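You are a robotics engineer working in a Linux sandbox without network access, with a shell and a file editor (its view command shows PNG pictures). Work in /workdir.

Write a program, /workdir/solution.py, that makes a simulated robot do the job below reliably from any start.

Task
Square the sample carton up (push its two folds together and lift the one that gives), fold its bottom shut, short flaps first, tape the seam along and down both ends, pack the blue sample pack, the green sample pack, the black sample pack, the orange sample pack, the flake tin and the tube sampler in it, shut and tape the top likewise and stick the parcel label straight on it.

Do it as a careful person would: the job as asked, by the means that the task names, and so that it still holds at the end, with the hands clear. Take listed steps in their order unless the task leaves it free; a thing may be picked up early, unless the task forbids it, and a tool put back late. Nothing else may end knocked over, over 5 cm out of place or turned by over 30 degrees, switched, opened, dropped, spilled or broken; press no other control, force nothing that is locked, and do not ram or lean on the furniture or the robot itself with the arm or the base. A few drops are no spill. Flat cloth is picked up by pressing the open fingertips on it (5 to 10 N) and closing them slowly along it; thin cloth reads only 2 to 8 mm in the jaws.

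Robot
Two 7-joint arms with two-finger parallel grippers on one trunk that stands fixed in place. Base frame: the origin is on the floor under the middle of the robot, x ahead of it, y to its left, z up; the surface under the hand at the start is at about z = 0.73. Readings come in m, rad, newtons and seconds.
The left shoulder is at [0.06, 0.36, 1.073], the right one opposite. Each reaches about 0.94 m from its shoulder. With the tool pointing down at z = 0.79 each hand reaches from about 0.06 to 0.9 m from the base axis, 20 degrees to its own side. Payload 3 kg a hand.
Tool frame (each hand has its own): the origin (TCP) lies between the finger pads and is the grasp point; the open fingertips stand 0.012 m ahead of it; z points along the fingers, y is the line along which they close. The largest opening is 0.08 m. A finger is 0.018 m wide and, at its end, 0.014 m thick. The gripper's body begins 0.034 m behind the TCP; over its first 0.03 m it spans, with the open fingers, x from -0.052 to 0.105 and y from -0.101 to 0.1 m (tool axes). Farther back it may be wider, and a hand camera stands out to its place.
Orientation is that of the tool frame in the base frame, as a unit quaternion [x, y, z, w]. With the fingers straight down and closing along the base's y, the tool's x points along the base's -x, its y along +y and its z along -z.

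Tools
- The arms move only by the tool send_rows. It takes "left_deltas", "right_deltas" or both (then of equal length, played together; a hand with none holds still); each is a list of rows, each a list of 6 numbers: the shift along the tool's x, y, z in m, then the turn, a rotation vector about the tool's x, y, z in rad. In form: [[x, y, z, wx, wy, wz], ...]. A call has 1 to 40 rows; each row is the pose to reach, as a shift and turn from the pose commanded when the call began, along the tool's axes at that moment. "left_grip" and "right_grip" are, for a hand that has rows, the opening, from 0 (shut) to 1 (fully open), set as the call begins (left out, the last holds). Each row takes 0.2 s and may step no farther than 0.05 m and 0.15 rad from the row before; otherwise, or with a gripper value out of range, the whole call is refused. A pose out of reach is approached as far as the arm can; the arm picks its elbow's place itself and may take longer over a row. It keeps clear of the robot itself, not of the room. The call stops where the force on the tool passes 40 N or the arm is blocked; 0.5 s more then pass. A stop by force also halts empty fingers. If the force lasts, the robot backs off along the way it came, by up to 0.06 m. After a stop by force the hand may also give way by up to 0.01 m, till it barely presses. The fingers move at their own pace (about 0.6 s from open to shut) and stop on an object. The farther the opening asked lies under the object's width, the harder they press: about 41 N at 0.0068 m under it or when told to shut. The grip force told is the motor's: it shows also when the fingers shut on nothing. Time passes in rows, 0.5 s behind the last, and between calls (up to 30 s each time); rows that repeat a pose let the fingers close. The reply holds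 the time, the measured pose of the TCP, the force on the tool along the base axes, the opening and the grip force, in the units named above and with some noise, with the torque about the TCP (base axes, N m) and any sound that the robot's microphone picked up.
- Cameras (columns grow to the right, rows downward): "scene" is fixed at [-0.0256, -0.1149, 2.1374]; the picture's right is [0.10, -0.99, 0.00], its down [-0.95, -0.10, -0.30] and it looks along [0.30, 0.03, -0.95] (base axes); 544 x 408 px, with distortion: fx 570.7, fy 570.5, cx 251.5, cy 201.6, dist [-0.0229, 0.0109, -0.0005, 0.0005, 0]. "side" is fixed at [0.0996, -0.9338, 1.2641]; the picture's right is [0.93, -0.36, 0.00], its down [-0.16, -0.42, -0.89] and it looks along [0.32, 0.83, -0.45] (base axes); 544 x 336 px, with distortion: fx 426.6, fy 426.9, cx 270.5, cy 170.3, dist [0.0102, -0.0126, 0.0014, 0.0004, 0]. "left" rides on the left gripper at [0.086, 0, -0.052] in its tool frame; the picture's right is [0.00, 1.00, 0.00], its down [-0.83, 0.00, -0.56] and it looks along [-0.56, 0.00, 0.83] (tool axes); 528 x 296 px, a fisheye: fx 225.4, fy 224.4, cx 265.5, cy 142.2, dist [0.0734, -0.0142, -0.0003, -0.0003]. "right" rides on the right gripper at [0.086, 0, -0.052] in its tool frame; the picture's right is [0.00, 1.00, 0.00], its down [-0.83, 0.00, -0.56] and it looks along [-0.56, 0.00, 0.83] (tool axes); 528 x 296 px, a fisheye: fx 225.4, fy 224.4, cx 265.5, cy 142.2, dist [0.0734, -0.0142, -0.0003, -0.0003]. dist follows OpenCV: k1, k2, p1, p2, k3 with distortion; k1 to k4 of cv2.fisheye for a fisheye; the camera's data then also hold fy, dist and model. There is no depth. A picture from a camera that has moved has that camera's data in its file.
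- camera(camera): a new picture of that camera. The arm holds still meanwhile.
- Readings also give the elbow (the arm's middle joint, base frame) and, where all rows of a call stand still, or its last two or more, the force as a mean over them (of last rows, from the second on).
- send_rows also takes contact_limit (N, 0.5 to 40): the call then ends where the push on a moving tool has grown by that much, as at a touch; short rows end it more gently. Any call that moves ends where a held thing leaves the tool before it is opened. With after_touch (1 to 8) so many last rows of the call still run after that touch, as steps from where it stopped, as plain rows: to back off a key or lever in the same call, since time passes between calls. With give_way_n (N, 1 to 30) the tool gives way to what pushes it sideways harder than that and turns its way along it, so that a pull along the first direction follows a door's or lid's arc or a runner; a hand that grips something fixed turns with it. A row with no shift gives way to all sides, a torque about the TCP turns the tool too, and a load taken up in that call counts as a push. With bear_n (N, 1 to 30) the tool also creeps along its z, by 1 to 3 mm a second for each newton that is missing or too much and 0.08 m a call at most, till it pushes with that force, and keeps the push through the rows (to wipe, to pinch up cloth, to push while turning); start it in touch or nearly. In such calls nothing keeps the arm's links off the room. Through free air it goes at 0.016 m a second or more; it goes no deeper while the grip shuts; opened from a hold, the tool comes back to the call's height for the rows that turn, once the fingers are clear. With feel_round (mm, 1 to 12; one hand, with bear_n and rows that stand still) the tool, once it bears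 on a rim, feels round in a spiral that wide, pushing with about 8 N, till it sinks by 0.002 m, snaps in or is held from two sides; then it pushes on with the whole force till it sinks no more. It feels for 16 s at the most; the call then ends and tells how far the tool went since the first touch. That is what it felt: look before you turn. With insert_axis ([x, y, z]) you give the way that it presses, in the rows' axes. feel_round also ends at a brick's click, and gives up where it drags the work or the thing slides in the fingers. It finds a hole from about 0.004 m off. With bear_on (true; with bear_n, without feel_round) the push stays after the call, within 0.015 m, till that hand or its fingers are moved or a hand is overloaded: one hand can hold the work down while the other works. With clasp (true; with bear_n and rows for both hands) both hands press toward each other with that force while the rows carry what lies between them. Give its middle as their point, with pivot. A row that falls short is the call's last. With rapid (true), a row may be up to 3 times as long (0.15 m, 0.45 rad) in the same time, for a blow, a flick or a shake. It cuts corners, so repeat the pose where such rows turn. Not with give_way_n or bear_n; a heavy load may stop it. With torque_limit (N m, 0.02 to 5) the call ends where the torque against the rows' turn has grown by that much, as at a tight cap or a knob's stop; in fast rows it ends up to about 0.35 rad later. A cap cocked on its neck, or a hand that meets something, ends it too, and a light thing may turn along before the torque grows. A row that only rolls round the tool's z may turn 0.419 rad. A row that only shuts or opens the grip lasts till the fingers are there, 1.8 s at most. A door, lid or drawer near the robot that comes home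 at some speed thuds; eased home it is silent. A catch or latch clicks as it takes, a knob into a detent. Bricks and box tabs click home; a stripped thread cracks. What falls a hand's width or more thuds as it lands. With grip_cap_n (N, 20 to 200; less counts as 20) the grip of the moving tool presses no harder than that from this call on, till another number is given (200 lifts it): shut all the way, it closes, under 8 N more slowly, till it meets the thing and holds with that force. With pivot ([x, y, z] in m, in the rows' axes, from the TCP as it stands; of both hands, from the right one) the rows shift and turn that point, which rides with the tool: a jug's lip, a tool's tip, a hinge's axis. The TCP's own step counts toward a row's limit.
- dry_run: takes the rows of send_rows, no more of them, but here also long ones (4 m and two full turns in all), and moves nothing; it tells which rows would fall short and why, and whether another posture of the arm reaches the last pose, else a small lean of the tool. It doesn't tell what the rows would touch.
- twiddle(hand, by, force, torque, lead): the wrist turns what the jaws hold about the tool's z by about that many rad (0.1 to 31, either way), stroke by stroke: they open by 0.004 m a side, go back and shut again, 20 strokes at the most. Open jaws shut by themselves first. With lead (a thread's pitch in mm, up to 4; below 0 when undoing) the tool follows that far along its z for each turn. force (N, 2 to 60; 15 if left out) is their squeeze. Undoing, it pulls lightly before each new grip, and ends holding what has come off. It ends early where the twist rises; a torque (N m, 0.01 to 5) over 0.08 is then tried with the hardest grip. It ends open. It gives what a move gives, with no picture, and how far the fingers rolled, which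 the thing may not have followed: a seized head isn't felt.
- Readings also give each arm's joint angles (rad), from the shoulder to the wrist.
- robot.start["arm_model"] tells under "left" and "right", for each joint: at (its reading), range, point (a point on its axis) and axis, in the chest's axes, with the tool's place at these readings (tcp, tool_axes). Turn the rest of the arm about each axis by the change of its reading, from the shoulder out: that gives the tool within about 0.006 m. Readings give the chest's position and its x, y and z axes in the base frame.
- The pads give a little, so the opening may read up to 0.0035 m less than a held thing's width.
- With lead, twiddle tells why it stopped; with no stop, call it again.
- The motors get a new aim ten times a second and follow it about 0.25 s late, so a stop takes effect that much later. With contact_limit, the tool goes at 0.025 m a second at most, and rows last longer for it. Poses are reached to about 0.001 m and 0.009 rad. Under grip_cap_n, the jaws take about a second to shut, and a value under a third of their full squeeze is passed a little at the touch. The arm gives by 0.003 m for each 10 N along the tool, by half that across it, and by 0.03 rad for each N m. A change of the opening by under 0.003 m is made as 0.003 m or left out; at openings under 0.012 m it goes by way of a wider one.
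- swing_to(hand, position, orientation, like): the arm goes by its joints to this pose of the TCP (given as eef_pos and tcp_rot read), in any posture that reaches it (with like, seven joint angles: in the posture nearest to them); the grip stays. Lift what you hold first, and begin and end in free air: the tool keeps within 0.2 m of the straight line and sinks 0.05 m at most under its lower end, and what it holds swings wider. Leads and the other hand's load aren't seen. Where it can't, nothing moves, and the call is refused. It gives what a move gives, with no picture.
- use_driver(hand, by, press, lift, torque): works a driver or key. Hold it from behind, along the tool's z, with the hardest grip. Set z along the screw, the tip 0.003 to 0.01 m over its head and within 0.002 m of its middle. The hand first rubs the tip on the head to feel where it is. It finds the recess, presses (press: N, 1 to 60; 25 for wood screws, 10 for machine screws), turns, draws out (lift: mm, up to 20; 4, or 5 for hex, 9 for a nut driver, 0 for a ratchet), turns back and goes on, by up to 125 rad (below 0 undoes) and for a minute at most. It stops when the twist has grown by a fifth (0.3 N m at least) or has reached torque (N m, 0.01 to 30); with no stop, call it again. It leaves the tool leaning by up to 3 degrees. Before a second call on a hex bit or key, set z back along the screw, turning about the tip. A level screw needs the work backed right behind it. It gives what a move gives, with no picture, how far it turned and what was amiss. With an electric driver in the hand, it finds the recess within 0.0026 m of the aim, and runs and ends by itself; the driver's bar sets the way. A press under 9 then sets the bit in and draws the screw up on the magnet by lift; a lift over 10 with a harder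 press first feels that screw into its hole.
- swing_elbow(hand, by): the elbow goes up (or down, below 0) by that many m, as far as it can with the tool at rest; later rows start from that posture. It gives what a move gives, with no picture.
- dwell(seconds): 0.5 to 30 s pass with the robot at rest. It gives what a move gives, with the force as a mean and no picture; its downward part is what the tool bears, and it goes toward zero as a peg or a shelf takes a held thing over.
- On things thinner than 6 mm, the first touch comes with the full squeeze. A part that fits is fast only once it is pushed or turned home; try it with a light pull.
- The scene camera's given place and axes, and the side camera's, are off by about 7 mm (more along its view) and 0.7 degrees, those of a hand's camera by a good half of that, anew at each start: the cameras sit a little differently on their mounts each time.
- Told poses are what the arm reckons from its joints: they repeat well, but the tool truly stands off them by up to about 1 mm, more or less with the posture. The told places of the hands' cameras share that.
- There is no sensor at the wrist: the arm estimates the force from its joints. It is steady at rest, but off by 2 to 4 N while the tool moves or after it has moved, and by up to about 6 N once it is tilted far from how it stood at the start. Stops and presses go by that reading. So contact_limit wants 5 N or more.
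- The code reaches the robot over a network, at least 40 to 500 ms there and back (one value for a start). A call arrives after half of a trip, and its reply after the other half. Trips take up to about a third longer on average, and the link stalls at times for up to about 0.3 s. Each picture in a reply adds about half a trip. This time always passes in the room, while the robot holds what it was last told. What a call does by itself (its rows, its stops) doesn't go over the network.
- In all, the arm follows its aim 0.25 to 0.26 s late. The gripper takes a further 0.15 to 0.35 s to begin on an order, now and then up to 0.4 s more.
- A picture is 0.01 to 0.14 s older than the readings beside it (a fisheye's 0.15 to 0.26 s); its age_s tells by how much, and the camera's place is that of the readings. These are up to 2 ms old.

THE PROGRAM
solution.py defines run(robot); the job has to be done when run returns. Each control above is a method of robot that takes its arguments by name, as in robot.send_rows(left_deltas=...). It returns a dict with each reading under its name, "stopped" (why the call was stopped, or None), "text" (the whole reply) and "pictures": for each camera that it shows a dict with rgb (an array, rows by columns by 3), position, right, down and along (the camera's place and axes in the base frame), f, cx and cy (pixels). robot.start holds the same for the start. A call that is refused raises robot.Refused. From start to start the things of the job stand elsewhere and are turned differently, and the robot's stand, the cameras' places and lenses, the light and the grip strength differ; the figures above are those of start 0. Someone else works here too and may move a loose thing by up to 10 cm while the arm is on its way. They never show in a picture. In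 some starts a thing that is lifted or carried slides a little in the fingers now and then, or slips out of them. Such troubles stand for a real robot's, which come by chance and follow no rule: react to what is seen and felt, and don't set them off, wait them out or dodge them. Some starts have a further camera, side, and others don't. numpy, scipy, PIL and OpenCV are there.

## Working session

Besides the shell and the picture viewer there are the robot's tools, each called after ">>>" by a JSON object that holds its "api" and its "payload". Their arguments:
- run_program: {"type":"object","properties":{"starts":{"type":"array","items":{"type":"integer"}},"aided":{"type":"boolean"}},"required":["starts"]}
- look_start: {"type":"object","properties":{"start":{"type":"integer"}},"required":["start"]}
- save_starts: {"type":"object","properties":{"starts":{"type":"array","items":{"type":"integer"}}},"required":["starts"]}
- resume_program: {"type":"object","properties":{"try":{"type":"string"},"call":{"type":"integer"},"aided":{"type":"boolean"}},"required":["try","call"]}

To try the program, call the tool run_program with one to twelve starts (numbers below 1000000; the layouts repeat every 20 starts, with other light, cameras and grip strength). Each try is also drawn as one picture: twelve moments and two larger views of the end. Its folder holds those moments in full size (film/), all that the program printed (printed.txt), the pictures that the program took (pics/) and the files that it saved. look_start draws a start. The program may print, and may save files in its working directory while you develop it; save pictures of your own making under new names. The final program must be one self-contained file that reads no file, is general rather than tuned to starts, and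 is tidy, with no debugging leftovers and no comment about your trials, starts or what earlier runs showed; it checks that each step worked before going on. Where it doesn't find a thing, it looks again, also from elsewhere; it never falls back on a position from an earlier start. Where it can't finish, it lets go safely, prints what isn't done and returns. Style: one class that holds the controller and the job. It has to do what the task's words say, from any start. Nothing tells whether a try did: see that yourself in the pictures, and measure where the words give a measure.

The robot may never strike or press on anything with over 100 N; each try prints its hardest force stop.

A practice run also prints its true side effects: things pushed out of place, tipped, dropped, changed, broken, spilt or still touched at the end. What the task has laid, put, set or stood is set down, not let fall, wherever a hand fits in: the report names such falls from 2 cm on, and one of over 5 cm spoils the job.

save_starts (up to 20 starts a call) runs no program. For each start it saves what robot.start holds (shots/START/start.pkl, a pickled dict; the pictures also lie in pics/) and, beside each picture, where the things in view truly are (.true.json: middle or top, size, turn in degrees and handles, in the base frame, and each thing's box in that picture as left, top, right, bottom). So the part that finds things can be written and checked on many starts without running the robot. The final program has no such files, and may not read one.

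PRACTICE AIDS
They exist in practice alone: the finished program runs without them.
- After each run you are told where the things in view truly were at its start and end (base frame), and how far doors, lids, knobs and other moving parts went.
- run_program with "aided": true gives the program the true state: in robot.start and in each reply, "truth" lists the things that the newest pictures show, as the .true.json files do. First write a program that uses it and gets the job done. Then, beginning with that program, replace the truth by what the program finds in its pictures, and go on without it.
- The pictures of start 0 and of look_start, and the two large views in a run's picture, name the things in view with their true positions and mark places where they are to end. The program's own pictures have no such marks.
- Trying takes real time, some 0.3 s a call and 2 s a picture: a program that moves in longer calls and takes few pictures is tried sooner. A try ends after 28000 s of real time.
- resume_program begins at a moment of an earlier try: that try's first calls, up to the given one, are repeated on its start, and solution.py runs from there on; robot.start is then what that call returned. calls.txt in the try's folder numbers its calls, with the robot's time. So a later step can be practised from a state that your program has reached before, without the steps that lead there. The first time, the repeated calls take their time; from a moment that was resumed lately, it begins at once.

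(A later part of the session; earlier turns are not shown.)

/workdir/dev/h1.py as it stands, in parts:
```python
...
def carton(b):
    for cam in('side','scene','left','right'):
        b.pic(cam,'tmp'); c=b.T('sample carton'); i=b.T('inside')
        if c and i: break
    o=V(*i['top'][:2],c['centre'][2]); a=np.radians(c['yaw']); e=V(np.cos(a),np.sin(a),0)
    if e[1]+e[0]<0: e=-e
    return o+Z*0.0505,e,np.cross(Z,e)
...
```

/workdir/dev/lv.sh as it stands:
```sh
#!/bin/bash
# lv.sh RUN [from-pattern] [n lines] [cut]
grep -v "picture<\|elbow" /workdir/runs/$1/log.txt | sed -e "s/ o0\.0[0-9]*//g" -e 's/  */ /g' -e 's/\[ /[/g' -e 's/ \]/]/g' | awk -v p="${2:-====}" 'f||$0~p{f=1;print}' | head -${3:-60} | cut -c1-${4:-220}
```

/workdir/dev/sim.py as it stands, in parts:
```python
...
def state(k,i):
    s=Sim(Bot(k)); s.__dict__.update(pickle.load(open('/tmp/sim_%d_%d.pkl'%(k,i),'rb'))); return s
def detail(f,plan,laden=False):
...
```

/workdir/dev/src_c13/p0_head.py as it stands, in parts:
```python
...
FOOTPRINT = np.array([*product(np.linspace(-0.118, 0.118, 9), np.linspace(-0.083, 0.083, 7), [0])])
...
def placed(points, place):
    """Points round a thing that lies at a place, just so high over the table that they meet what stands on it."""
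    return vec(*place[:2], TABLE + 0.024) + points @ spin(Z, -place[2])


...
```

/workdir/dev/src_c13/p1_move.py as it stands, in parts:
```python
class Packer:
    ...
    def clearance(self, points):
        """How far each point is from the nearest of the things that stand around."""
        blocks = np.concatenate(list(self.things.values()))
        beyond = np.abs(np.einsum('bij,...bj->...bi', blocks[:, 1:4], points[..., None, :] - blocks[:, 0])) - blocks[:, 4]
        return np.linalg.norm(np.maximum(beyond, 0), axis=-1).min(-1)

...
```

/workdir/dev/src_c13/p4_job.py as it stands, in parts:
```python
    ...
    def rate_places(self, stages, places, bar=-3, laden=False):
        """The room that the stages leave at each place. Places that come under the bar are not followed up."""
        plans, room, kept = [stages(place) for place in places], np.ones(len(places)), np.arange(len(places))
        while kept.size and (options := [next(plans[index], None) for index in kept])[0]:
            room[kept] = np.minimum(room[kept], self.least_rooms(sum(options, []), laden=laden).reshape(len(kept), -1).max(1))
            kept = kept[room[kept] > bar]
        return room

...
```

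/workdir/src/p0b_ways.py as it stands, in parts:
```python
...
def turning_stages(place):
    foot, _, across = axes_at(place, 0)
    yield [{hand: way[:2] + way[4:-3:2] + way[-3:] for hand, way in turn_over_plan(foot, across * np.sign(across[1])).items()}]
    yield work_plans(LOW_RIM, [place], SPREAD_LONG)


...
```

```bash
cd /workdir; grep -n "TOP_HOLD\|_HOLD\b" dev/src_076/*.py | cut -c1-230; grep -n "def work_astride" -A28 dev/src_076/p4_job.py | cut -c1-200; dev/lv.sh 076_start9 "==== 7" 12 200 2>/dev/null; ls runs | grep -v "^07[78]" | tail -22 | tr '\n' ' '
```

```text
dev/src_076/p0_head.py:46:TOP_HOLD = [(0.085, height, 15) for height in (0.08, 0.015, CARD - 0.003)]
dev/src_076/p0_head.py:47:FLAP_HOLD = [(0.13, height, 20) for height in (0.1, 0.05, -0.01)]
dev/src_076/p0b_ways.py:224:    for rim, outside, points in zip(rims, (0.088, 0.028), (FLAP_HOLD[2:], spreading(WIDTH / 2)[1::5])):
dev/src_076/p0b_ways.py:233:    yield either_way(foot + Z * HIGH_RIM, along, TOP_HOLD)
dev/src_076/p0b_ways.py:239:    yield either_way(foot + Z * LOW_RIM, np.cross(Z, along), FLAP_HOLD[2:])
dev/src_076/p4_job.py:242:            self.work_astride(LONG, FLAP_HOLD, 0.5, FLAP_HOLD[:1], goal=self.station)
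dev/src_076/p4b_tape.py:151:            self.work_astride(SHORT, TOP_HOLD, 0.5, TOP_HOLD[:1], goal=place)
195:    def work_astride(self, flaps, points, seconds, leave, angle=None, goal=None, apart=0):
196-        """Both hands go through the points at the long flaps or the short ones, stay so long and leave by other points.
197-
198-        The flaps should then rest at the angle. With a goal, the hands slide the carton there before they leave.
199-        """
200-        def build(side, *stages):
201-            plans = [astride(vec(*place[:2], TABLE + self.carton[RIM]), heading(place[2] + side), points, apart) for place, points in stages]
202-            return {hand: [pose for plan in plans for pose in plan[hand]] for hand in HANDS}
203-
204-        start = self.carton[:3].copy()
205-        goal = start if goal is None or self.is_at(goal) else vec(*goal[:2], start[2] + wrap(goal[2] - start[2], 180))
206-        slide = [(place, points[-1:]) for place in np.linspace(start, goal, 6)[1:] if goal is not start]
207-        stages = (start, points), *slide, (goal, leave)
208-        side, = self.rank(lambda side: build(side, *stages), zip((90, 270) if flaps is LONG else (0, 180)))[0]
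209-        plan = build(side, stages[0])
210-        self.approach(build(side, *stages), 0 if apart else 0.048)
211-        self.confirm_carton(HANDS)
212-        self.expect(flaps, self.carton[flaps] if angle is None else angle)
213-        self.move(portion(plan, 1, 2), step=0.02)
214-        self.move(portion(plan, 2), step=0.008)
215-        self.call('dwell', seconds=seconds)
216-        if slide:
217-            self.carton[:3] = goal
218-            self.move(build(side, *slide), step=0.008, turn=0.05, rest=1)
219-        self.move(build(side, stages[-1]), step=0.025)
220-        self.see_carton()
221-
222-    def spread_flaps(self, flaps, goal=None):
223-        """Bend the long flaps or the short ones out of the way."""
068_start6 069_start6 070_start6 071_start6 072_start6 073_start6 074_start2 074_start4 074_start9 075_start4 076_start1 076_start10 076_start11 076_start14 076_start16 076_start17 076_start19 076_start2 076_start4 076_start5 076_start7 076_start8 
```

```bash
cd /workdir; cat > /tmp/t5.py <<'EOF'
import sys; A=sys.argv[1:]; sys.argv=['x']
exec(open('/workdir/dev/sim.py').read())
for k in map(int,A):
  s=state(k,6); print('##',k,s.carton[:3],s.places['board'],s.places['gun'],s.places['label'])
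  board,gun=s.places['board'],s.places['gun']
  xs=board[0]+np.arange(-0.075,0.08,0.025); ys=np.arange(board[1]-0.21,gun[1]+0.14,-0.025)
  for yaw in (-20,-10,0,10,20,30):
    pl=np.array([(x,y,yaw) for y in ys for x in xs]); pl=pl[[s.clearance(placed(FOOTPRINT,p)).min()>0.02 for p in pl]]
    r=s.rate_places(turning_stages,pl,-0.5); print(yaw,pl[r.argmax()],r.max().round(2))
    if yaw==0: detail(s,next(turning_stages(pl[r.argmax()]))[0])
EOF
(python3 /tmp/t5.py 0 3 > /tmp/o1 &  python3 /tmp/t5.py 2 14 > /tmp/o2; wait); cat /tmp/o1 /tmp/o2 | cut -c1-220
```

```text
## 0 [ 0.434 -0.066 40.   ] [ 0.384  0.244 -1.   ] [ 0.398 -0.34   3.   ] [ 0.415 -0.515  0.   ]
-20 [  0.434  -0.091 -20.   ] 0.05
-10 [  0.384  -0.091 -10.   ] 0.07
0 [ 0.459 -0.091  0.   ] 0.1
   left 0.19 1.00q4/h13:83 1.00q4/h13:-4 1.00q4/h13:28 1.00q4/h13:67 1.00q4/h11:72 1.00q4/h11:61 1.00q4/h11:75 1.00q4/h11:59 1.00q4/h14:27 1.00q4/h14:9 1.00q4/h12:9 1.00q4/h0:137
   right 0.1 1.00q4/h13:68 1.00q4/h13:-6 1.00q4/h13:17 1.00q4/h13:44 1.00q4/h7:72 1.00q4/h7:45 1.00q4/h7:52 1.00q4/h7:33 1.00q4/h14:12 1.00q4/h14:-4 1.00q4/h16:-6 1.00q4/h12:133
    h6-h0:340 h6-h0:310 h6-h0:260 h6-h0:260 h6-h0:260 h6-h0:259 h6-h0:260 h13-h13:243 h13-h13:243 h13-h13:243 h13-h13:293 h13-h13:323
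10 [ 0.459 -0.091 10.   ] 0.23
20 [ 0.409 -0.091 20.   ] 0.29
30 [ 0.409 -0.066 30.   ] 0.16
## 3 [ 0.504  0.    30.   ] [ 0.479  0.31  -3.   ] [ 0.532 -0.275  2.   ] [ 0.496 -0.466  3.   ]
-20 [  0.454  -0.025 -20.   ] 0.46
-10 [  0.404  -0.05  -10.   ] 0.41
0 [ 0.404 -0.05   0.   ] 0.39
   left 0.62 1.00q4/h13:88 1.00q4/h13:23 1.00q4/h13:43 1.00q4/h13:86 1.00q4/h11:87 1.00q4/h11:79 1.00q4/h11:92 1.00q4/h14:75 1.00q4/h14:29 1.00q4/h14:13 1.00q4/h14:10 1.00q4/h12:153
   right 0.39 1.00q4/h13:79 1.00q4/h13:8 1.00q4/h13:37 1.00q4/h13:70 1.00q4/h7:57 1.00q4/h7:64 0.95q4/h7:77 1.00q4/h7:63 1.00q4/h14:22 1.00q4/h14:5 1.00q4/h11:3 0.97q4/h12:144
    h0-h6:340 h0-h6:310 h0-h6:260 h0-h6:260 h0-h6:260 h0-h6:259 h0-h6:260 h13-h13:243 h13-h13:243 h13-h13:243 h13-h13:293 h13-h13:323
10 [ 0.404 -0.025 10.   ] 0.41
20 [ 0.529 -0.025 20.   ] 0.36
30 [ 0.479  0.    30.   ] 0.41
## 2 [ 0.369 -0.055 50.   ] [0.394 0.255 2.294] [ 0.444 -0.327  5.617] [ 0.447 -0.511 -2.885]
-20 [  0.444  -0.08  -20.   ] 0.33
-10 [  0.394  -0.08  -10.   ] 0.33
0 [ 0.369 -0.105  0.   ] 0.28
   left 0.62 0.99q4/h13:86 1.00q4/h13:21 1.00q4/h13:43 1.00q4/h13:80 1.00q4/h11:87 1.00q4/h11:76 1.00q4/h11:87 1.00q4/h11:71 1.00q4/h14:28 1.00q4/h14:11 1.00q4/h14:10 0.98q4/h12:152
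   right 0.28 0.74q4/h13:71 1.00q4/h13:0 0.98q4/h13:7 0.99q4/h13:66 1.00q4/h7:48 0.89q4/h7:41 0.65q4/h7:77 0.79q4/h12:49 1.00q4/h12:16 1.00q4/h14:1 1.00q4/h12:-0 0.69q4/h12:134
    h6-h0:340 h6-h0:310 h0-h6:260 h6-h0:260 h6-h0:260 h6-h0:259 h6-h0:260 h13-h13:243 h13-h13:243 h13-h13:243 h13-h13:293 h13-h13:323
10 [ 0.344 -0.08  10.   ] 0.13
20 [ 0.444 -0.08  20.   ] 0.32
30 [ 0.419 -0.055 30.   ] 0.18
## 14 [ 0.434 -0.014 40.   ] [0.434 0.296 2.008] [ 0.524 -0.241  6.119] [ 0.45  -0.448  1.021]
-20 [  0.459  -0.039 -20.   ] 0.34
-10 [  0.409  -0.039 -10.   ] 0.28
0 [ 0.359 -0.039  0.   ] 0.14
   left 0.14 0.65q4/h13:83 1.00q4/h13:-5 1.00q4/h13:26 1.00q4/h13:66 1.00q4/h11:73 0.92q4/h11:60 0.74q4/h11:74 0.95q4/h11:56 1.00q4/h14:26 1.00q4/h14:9 1.00q4/h12:8 0.63q4/h12:147
   right 0.22 0.55q4/h13:78 0.97q4/h13:-2 0.89q4/h13:27 0.88q4/h13:66 0.91q4/h7:67 0.76q4/h7:58 0.54q4/h7:75 0.72q4/h14:68 1.00q4/h14:21 1.00q4/h14:5 1.00q4/h14:5 0.51q4/h12:143
    h6-h0:340 h6-h0:310 h0-h6:260 h6-h0:260 h6-h0:260 h6-h0:259 h6-h0:260 h13-h13:243 h13-h13:243 h13-h13:243 h13-h13:293 h13-h13:323
10 [ 0.384 -0.039 10.   ] 0.07
20 [ 0.384 -0.039 20.   ] 0.04
30 [ 0.484 -0.014 30.   ] 0.25
```

```bash
cd /workdir; g(){ grep -v "picture<\|elbow" runs/078_start$1/log.txt | sed -e "s/ o0\.0[0-9]*//g" -e 's/  */ /g' -e 's/\[ /[/g' -e 's/ \]/]/g' | grep -m$4 -B$2 -A$3 "TROUBLE squaring" | cut -c1-210; echo; }; g 13 13 3 1; g 17 8 1 3
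```

```text
#18 28s glide<approach<begin l p[0.4229 0.1438 0.9954] F[0.6 0. 0.1] r p[0.4216 -0.077 0.995] F[-0.8 -0.6 -2.2] 
carton [0.4899 0.1144 -94.4201 2.] 0.791
carton [0.4898 0.1145 -94.4089 2.] 0.793
rank (array([0.4899, 0.1144, -94.4201, 2.]), 'right', 12) [0.5309 0.5309 -3.765 -4.0987]
#21 30s glide<approach<square_up l p[0.5002 0.2425 0.8625] F[0.4 1.8 1.] r p[0.4704 -0.1721 0.8674] F[-1.1 -0.9 -2.5] 
carton [0.4899 0.1139 -94.3917 1.9999] 0.564
carton [0.4937 0.1125 -94.4091 2.0002] 0.993
#24 32s square_up l p[0.4994 0.2428 0.7686] F[-0.5 0.3 0.1] r p[0.4704 -0.1726 0.7724] F[-1. -0.9 -0.6] 
#25 34s square_up l p[0.4996 0.2433 0.7444] F[0.6 -0.2 0.6] r p[0.4703 -0.1727 0.747] F[-0.1 0.4 -0.5] 
#26 36s square_up l p[0.4995 0.2423 0.7434] F[0.8 23. 1.1] r p[0.4714 -0.1621 0.7463] F[-2. -25.5 4.4] 
 T rT=0 c=[0.494,0.119,0.732],-94.0,0 in=[0.449,0.121,0.814]
#27 44s square_up l p[0.4991 0.2432 0.7569] F[0.2 2.8 0.4] r p[0.4781 -0.0518 0.8836] F[-1.5 -1.7 0.1] stopped in row 34 (right hand): the force on the tool passed its limit at 40 N (the readings are from after
 T lw=90 rw=90 c=[0.49,0.073,0.733],-94.0,1 in=[0.445,0.078,0.815]
TROUBLE squaring the carton up stopped in row 34 (right hand): the force on the tool passed its limit at 40 N (the readings are from after the stop); the commanded pose is now the measured one
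#28 46s back_off<back_off l p[0.4992 0.2422 0.8366] F[-0.4 -0.4 -0.4] r p[0.4783 -0.0513 0.9641] F[-0.6 0.9 -0.9] 
 T fT=0 lw=29 c=[0.494,0.136,0.732],-94.0,0 in=[0.449,0.139,0.813]
#29 48s glide<rise<park l p[0.4994 0.2401 1.0802] F[-0.5 0.8 -0.6] 

carton [0.5939 0.05 -71.1813 1.9994] 0.775
#24 34s square_up l p[0.5514 0.1723 0.7679] F[1.1 -1.3 1.] r p[0.6878 -0.2213 0.7721] F[0.4 -1.3 0.9] 
 T rB=0
#25 36s square_up l p[0.5506 0.1716 0.7436] F[2.4 -2.1 2.1] r p[0.6881 -0.2214 0.7463] F[0.1 -1.1 0.9] 
#26 38s square_up l p[0.5519 0.1703 0.743] F[-7.7 17. 5.9] r p[0.6851 -0.2143 0.7471] F[8.3 -22.4 0.4] 
 T c=[0.594,0.053,0.732],-71.0,0 in=[0.552,0.039,0.813]
#27 46s square_up l p[0.552 0.1715 0.7567] F[-1. 2.7 3.5] r p[0.6484 -0.1088 0.8838] F[2.6 -5.2 0.] stopped in row 34 (right hand): the force on the tool passed its limit at 40 N (the readings are from after th
 T lw=89 rw=89 c=[0.608,0.011,0.735],-71.0,2 in=[0.565,-0.001,0.817]
TROUBLE squaring the carton up stopped in row 34 (right hand): the force on the tool passed its limit at 40 N (the readings are from after the stop); the commanded pose is now the measured one
#28 48s back_off<back_off l p[0.5515 0.1713 0.8362] F[0.7 -0.8 -1.4] r p[0.648 -0.1082 0.9641] F[0.3 0.4 -0.6] 
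--
#36 64s glide<approach<square_up l p[0.5539 0.1655 0.8635] F[-0.5 -3. 0.9] r p[0.6664 -0.2183 0.9371] F[-0.8 -0.3 -0.5] 
carton [0.5893 0.0415 -73.8855 26.8151] 0.8
#39 66s square_up l p[0.553 0.1653 0.7677] F[0.6 -1.9 -0.3] r p[0.6666 -0.2192 0.8411] F[0.9 -0.4 -0.4] 
#40 68s square_up l p[0.5529 0.165 0.7429] F[0.5 -3.7 3.4] r p[0.6666 -0.2186 0.8159] F[0.9 -1.1 2.1] 
#41 69s square_up l p[0.5538 0.1646 0.743] F[-0.7 1.3 1.3] r p[0.664 -0.2093 0.8175] F[1.1 -7.4 2.7] 
 T c=[0.59,0.045,0.732],-74.0,0 in=[0.547,0.032,0.813]
#42 75s square_up l p[0.5544 0.1654 0.7563] F[1.4 0.9 -0.7] r p[0.6374 -0.1192 0.8787] F[0.8 -2.3 0.] stopped in row 24 (right hand): the force on the tool passed its limit at 40 N (the readings are from after 
 T lw=90 rw=90 c=[0.602,0.001,0.736],-75.0,2 in=[0.558,-0.008,0.817]
TROUBLE squaring the carton up stopped in row 24 (right hand): the force on the tool passed its limit at 40 N (the readings are from after the stop); the commanded pose is now the measured one
#43 77s back_off<back_off l p[0.5547 0.1649 0.8358] F[1.8 -1.9 0.] r p[0.6362 -0.1172 0.9595] F[0.2 -0.5 -1.4] 
--
#56 100s square_up l p[0.5495 0.1778 0.7427] F[0.3 0.4 1.5] r p[0.6494 -0.1918 0.8279] F[1.2 -4.7 2.4] 
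 T lw=34 rw=34 c=[0.583,0.057,0.732],-75.0,0 in=[0.54,0.046,0.813]
#57 105s square_up l p[0.5501 0.1783 0.7564] F[0.3 6.1 0.3] r p[0.6254 -0.1066 0.8708] F[1.6 -8.8 2.9] 
 T lw=93 rw=93 c=[0.596,0.01,0.732],-75.0,0 in=[0.553,-0.001,0.813]
#58 108s bear<square_up r p[0.6263 -0.1051 0.8608] F[-1. -10. 24.5] 
 T lw=94 rw=94
#59 109s square_up l p[0.5474 0.184 0.7619] F[-4. 2.6 0.2] stopped in row 2 (right hand): the force on the tool passed its limit at 40 N (the readings are from after the stop); the commanded pose is now the mea
 T lw=93 rw=93 c=[0.595,0.018,0.735],-75.0,1 in=[0.551,0.005,0.817]
TROUBLE squaring the carton up stopped in row 2 (right hand): the force on the tool passed its limit at 40 N (the readings are from after the stop); the commanded pose is now the measured one
#60 111s back_off<back_off l p[0.5489 0.1819 0.8412] F[-0.2 1.6 -0.5] r p[0.6264 -0.1047 0.9376] F[1.6 -2.8 -0.9] 
```

```bash
cd /workdir; dev/lv.sh 078_start0 "==== 1" 75 200 | grep -v "park\|rank (120"
```

```text
==== 1 squaring the carton up
rank (array([0.4737, -0.0206, -91.1053, 2.]), 'right', 12) [0.5307 0.5307 0.3725 0.1975]
rank (180,) [0.305 -0.3988 -0.3988 -2.6338]
 T fT=0
#13 23s glide<rise<swing l p[0.3546 0.0632 1.0802] F[-1.5 -0.8 1.] 
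#14 25s swing<approach<begin l p[0.3838 0.1226 1.1398] F[-1.2 -1.3 1.3] 
#15 27s swing<approach<begin l p[0.3853 0.0222 0.8597] F[-1.1 -2. 1.7] 
 T bT=0
#16 29s swing<approach<begin r p[0.3806 -0.2801 1.14] F[0. -0.3 -0.9] 
#17 32s swing<approach<begin r p[0.3799 -0.1801 0.8602] F[-1.4 -0.7 -0.7] 
#18 33s approach<begin<drag l p[0.3853 0.022 0.8594] F[-0.3 -1.7 1.4] r p[0.38 -0.1794 0.8599] F[-0.6 0.4 -1.9] 
carton [0.384 0.0011 -91.0098 1.9993] 0.445
carton [0.3858 0.0048 -91.9568 1.9995] 0.532 [0.3839 0.0114 -90.6241 1.9995] 0.513
#21 37s drag<make_room<square_up l p[0.3848 0.0225 0.7616] F[1. -1.7 3.5] r p[0.3796 -0.1798 0.762] F[-0.4 -0.5 0.8] 
#22 40s bear<drag<make_room l p[0.3859 0.0229 0.7531] F[-1.8 1.4 7.7] 
 T in=[0.337,0.002,0.813]
#23 43s bear<drag<make_room r p[0.38 -0.1793 0.7556] F[-3.5 -1. 10.] 
 T in=[0.337,0.002,0.814]
#24 48s drag<make_room<square_up l p[0.4747 0.0003 0.7532] F[-3.2 -2. 6.3] r p[0.469 -0.2011 0.7557] F[-3.1 0.8 4.4] 
 T c=[0.466,-0.02,0.732],-91.0,0 in=[0.422,-0.02,0.813]
#25 49s drag<make_room<square_up l p[0.4733 0.0007 0.8115] F[-1.3 -1.9 1.2] r p[0.4703 -0.2017 0.8122] F[-0.5 0.2 -1.1] 
#26 52s glide<approach<begin l p[0.4093 0.0094 0.9965] F[-1.1 -0.9 2.3] r p[0.4094 -0.2095 0.9957] F[-1.9 -0.4 -0.2] 
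carton [0.468 -0.0209 -90.7306 2.0007] 0.768
carton [0.3874 -0.0234 -90.8835 2.0003] 0.161 [0.468 -0.0209 -90.7276 2.0008] 0.77
rank (array([0.4681, -0.0109, -90.7306, 2.]), 'right', 12) [0.5116 0.3942 0.3368 0.2896]
rank (180,) [0.4765 -0.2958 -0.2958 -2.3665]
#29 56s glide<approach<begin l p[0.4678 -0.0006 0.8603] F[-1.5 -2.8 1.5] r p[0.4658 -0.2027 0.86] F[-2.2 -0.5 -0.9] 
carton [0.4685 -0.0209 -90.7336 2.0007] 0.483
carton [0.4707 -0.0291 -91.5647 2.] 0.59 [0.4696 -0.029 -90.6405 2.0003] 0.488
#32 60s drag<make_room<square_up l p[0.4688 0.0003 0.7621] F[-0.1 0.9 2.] r p[0.465 -0.2018 0.7631] F[-2. -0.2 -0.4] 
#33 64s bear<drag<make_room l p[0.4689 0.0005 0.7531] F[-2.1 0.6 9.6] 
#34 67s bear<drag<make_room l p[0.4689 0.0005 0.7531] F[0.9 0.2 8.3] r p[0.4648 -0.2028 0.7556] F[-2.1 -2.5 9.4] 
#35 68s drag<make_room<square_up l p[0.4692 0.0096 0.7531] F[-2.2 -2.7 7.] r p[0.4661 -0.193 0.7557] F[0.8 -3.2 5.7] 
 T c=[0.467,-0.012,0.732],-91.0,0 in=[0.422,-0.011,0.813]
#36 70s drag<make_room<square_up l p[0.4676 0.0106 0.8111] F[0.2 -1.2 1.2] r p[0.4659 -0.1913 0.8116] F[-0.9 -0.7 -1.1] 
 T c=[0.467,-0.011,0.732],-91.0,0
#37 72s glide<approach<begin l p[0.4036 0.0191 0.9954] F[0.3 -0.1 0.8] r p[0.4038 -0.2011 0.9967] F[-0.1 0.5 -0.7] 
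carton [0.4681 -0.012 -90.4901 2.0013] 0.82
carton [0.4681 -0.012 -90.4911 2.0013] 0.823
rank (array([0.4681, -0.012 , -90.4901, 2.0013]), 'right', 12) [0.5103 -0.2588 -3.5228 -3.9353]
#41 78s glide<approach<square_up l p[0.4691 0.1158 0.8633] F[-1.4 -0.3 0.9] r p[0.4671 -0.2993 0.8668] F[-1.2 -0.6 -0.7] 
carton [0.4683 -0.012 -90.4244 2.0011] 0.674
carton [0.469 -0.0118 -90.4783 2.0014] 0.662
#44 81s square_up l p[0.4695 0.1173 0.7674] F[0.7 -2.5 1.1] r p[0.4672 -0.2991 0.7723] F[-0.3 -0.7 -0.4] 
#45 84s square_up l p[0.469 0.118 0.743] F[-0.3 -2.4 0.2] r p[0.4685 -0.299 0.7471] F[-1. 0. -0.9] 
#46 86s square_up l p[0.4698 0.1178 0.7431] F[-2. 26.2 7.] r p[0.4686 -0.2893 0.7471] F[-1. -30.1 3.7] 
 T c=[0.467,-0.007,0.732],-91.0,0 in=[0.422,-0.006,0.813]
#47 94s square_up l p[0.4689 0.1175 0.7553] F[-0.6 8.1 -1.1] r p[0.4676 -0.1769 0.8685] F[-1.2 -10.8 -0.9] 
 T lw=94 rw=94 c=[0.466,-0.058,0.732],-90.0,0 in=[0.421,-0.057,0.814]
#48 96s bear<square_up r p[0.4689 -0.1767 0.8588] F[-0.9 -3.1 1.1] stopped in row 6 (right hand): the force on the tool passed its limit at 40 N (the readings are from after the stop); the commanded p
 T lw=93 rw=93 c=[0.466,-0.053,0.732],-91.0,0 in=[0.421,-0.053,0.813]
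TROUBLE squaring the carton up stopped in row 6 (right hand): the force on the tool passed its limit at 40 N (the readings are from after the stop); the commanded pose is now the measured one
#49 98s back_off<back_off l p[0.4692 0.1188 0.8341] F[-0.8 0.5 0.2] r p[0.4684 -0.176 0.9379] F[-1.7 -3.4 -1.1] 
 T lw=95 rw=95 c=[0.467,-0.058,0.811],-91.0,0 in=[0.422,-0.057,0.892]
 T rw=37 c=[0.382,0.043,0.75],-92.0,9 in=[0.337,0.031,0.831]
#54 112s glide<approach<begin l p[0.4038 0.0365 1.0444] F[-2. -1.7 1.] r p[0.4031 -0.1823 1.0477] F[-1. 0. 0.6] 
 T lw=37
carton [0.4702 -0.023 -86.9668 40.8275] 0.025 [0.3848 0.0634 -90.6493 37.747] 0.313
carton [0.4393 -0.0084 -94.7278 2.0012] 0.135 [0.433 0.0678 -90.6971 2.0013] 0.197
carton [0.4423 -0.0242 -92.0834 -2.0427] 0.177 [0.4313 0.0668 -91.3465 4.543] 0.192
carton [0.4632 -0.0137 -83.7322 48.5553] 0.079 [0.3687 0.0434 -87.8511 28.5585] 0.3
carton [0.4773 0.0008 -88.6304 48.9021] 0.138 [0.3678 0.0679 -90.7324 48.1137] 0.365
carton [0.4447 -0.012 -89.9105 71.681] 0.096 [0.4041 -0.0452 -89.7558 66.7515] 0.224
carton [0.4899 -0.0135 -95.7933 93.8583] 0.047 [0.4094 -0.0887 -90.0213 91.9577] 0.223
rank (90,) [1. 1. -1.0655]
#57 119s glide<approach<begin l p[0.4671 0.0708 1.0731] F[-0.7 -2.5 2.7] r p[0.4679 -0.2181 1.072] F[-2.6 -0.3 0.9] 
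```

```bash
cd /workdir; ls; wc -l src/*; ls dev; ls runs | tail -20
```

```text
__pycache__
dev
pics
runs
shots
solution.py
src
start0
v
   249 src/p0_head.py
   305 src/p0b_ways.py
   283 src/p1_move.py
   178 src/p2_see.py
   111 src/p3_find.py
   282 src/p4_job.py
   178 src/p4b_tape.py
   144 src/p4c_pack.py
    57 src/p6_run.py
  1787 total
L.pkl
an.py
an1.py
an10.py
an11.py
an12.py
an13.py
an2.py
an3.py
an4.py
an5.py
an6.py
an7.py
an8.py
an9.py
base.py
bk.py
bk0.py
build.py
cal.py
cam.py
e1.py
e10.py
e11.py
e12.py
e13.py
e14.py
e15.py
e16.py
e17.py
e18.py
e19.py
e2.py
e20.py
e21.py
e22.py
e23.py
e24.py
e25.py
e26.py
e27.py
e28.py
e29.py
e3.py
e30.py
e31.py
e32.py
e4.py
e5.py
e6.py
e7.py
e8.py
e9.py
ed.py
fake.py
g1.py
h1.py
h2.py
harness.py
kin.py
lay.py
lay2.py
layouts.py
lg.sh
lv.sh
m1.py
mk.sh
mont.py
off.py
pl.py
pv.py
shot.py
sim.py
src_068
src_073
src_076
src_c13
st.py
st1.py
st2.py
st3.py
st4.py
st5.py
st6.py
st7.py
sum.sh
sv.py
x1.py
x2.py
x3.py
x4.py
076_start5
076_start7
076_start8
077_start10
077_start17
077_start19
077_start2
077_start4
078_start0
078_start1
078_start10
078_start11
078_start12
078_start13
078_start15
078_start17
078_start18
078_start3
078_start4
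078_start9
```

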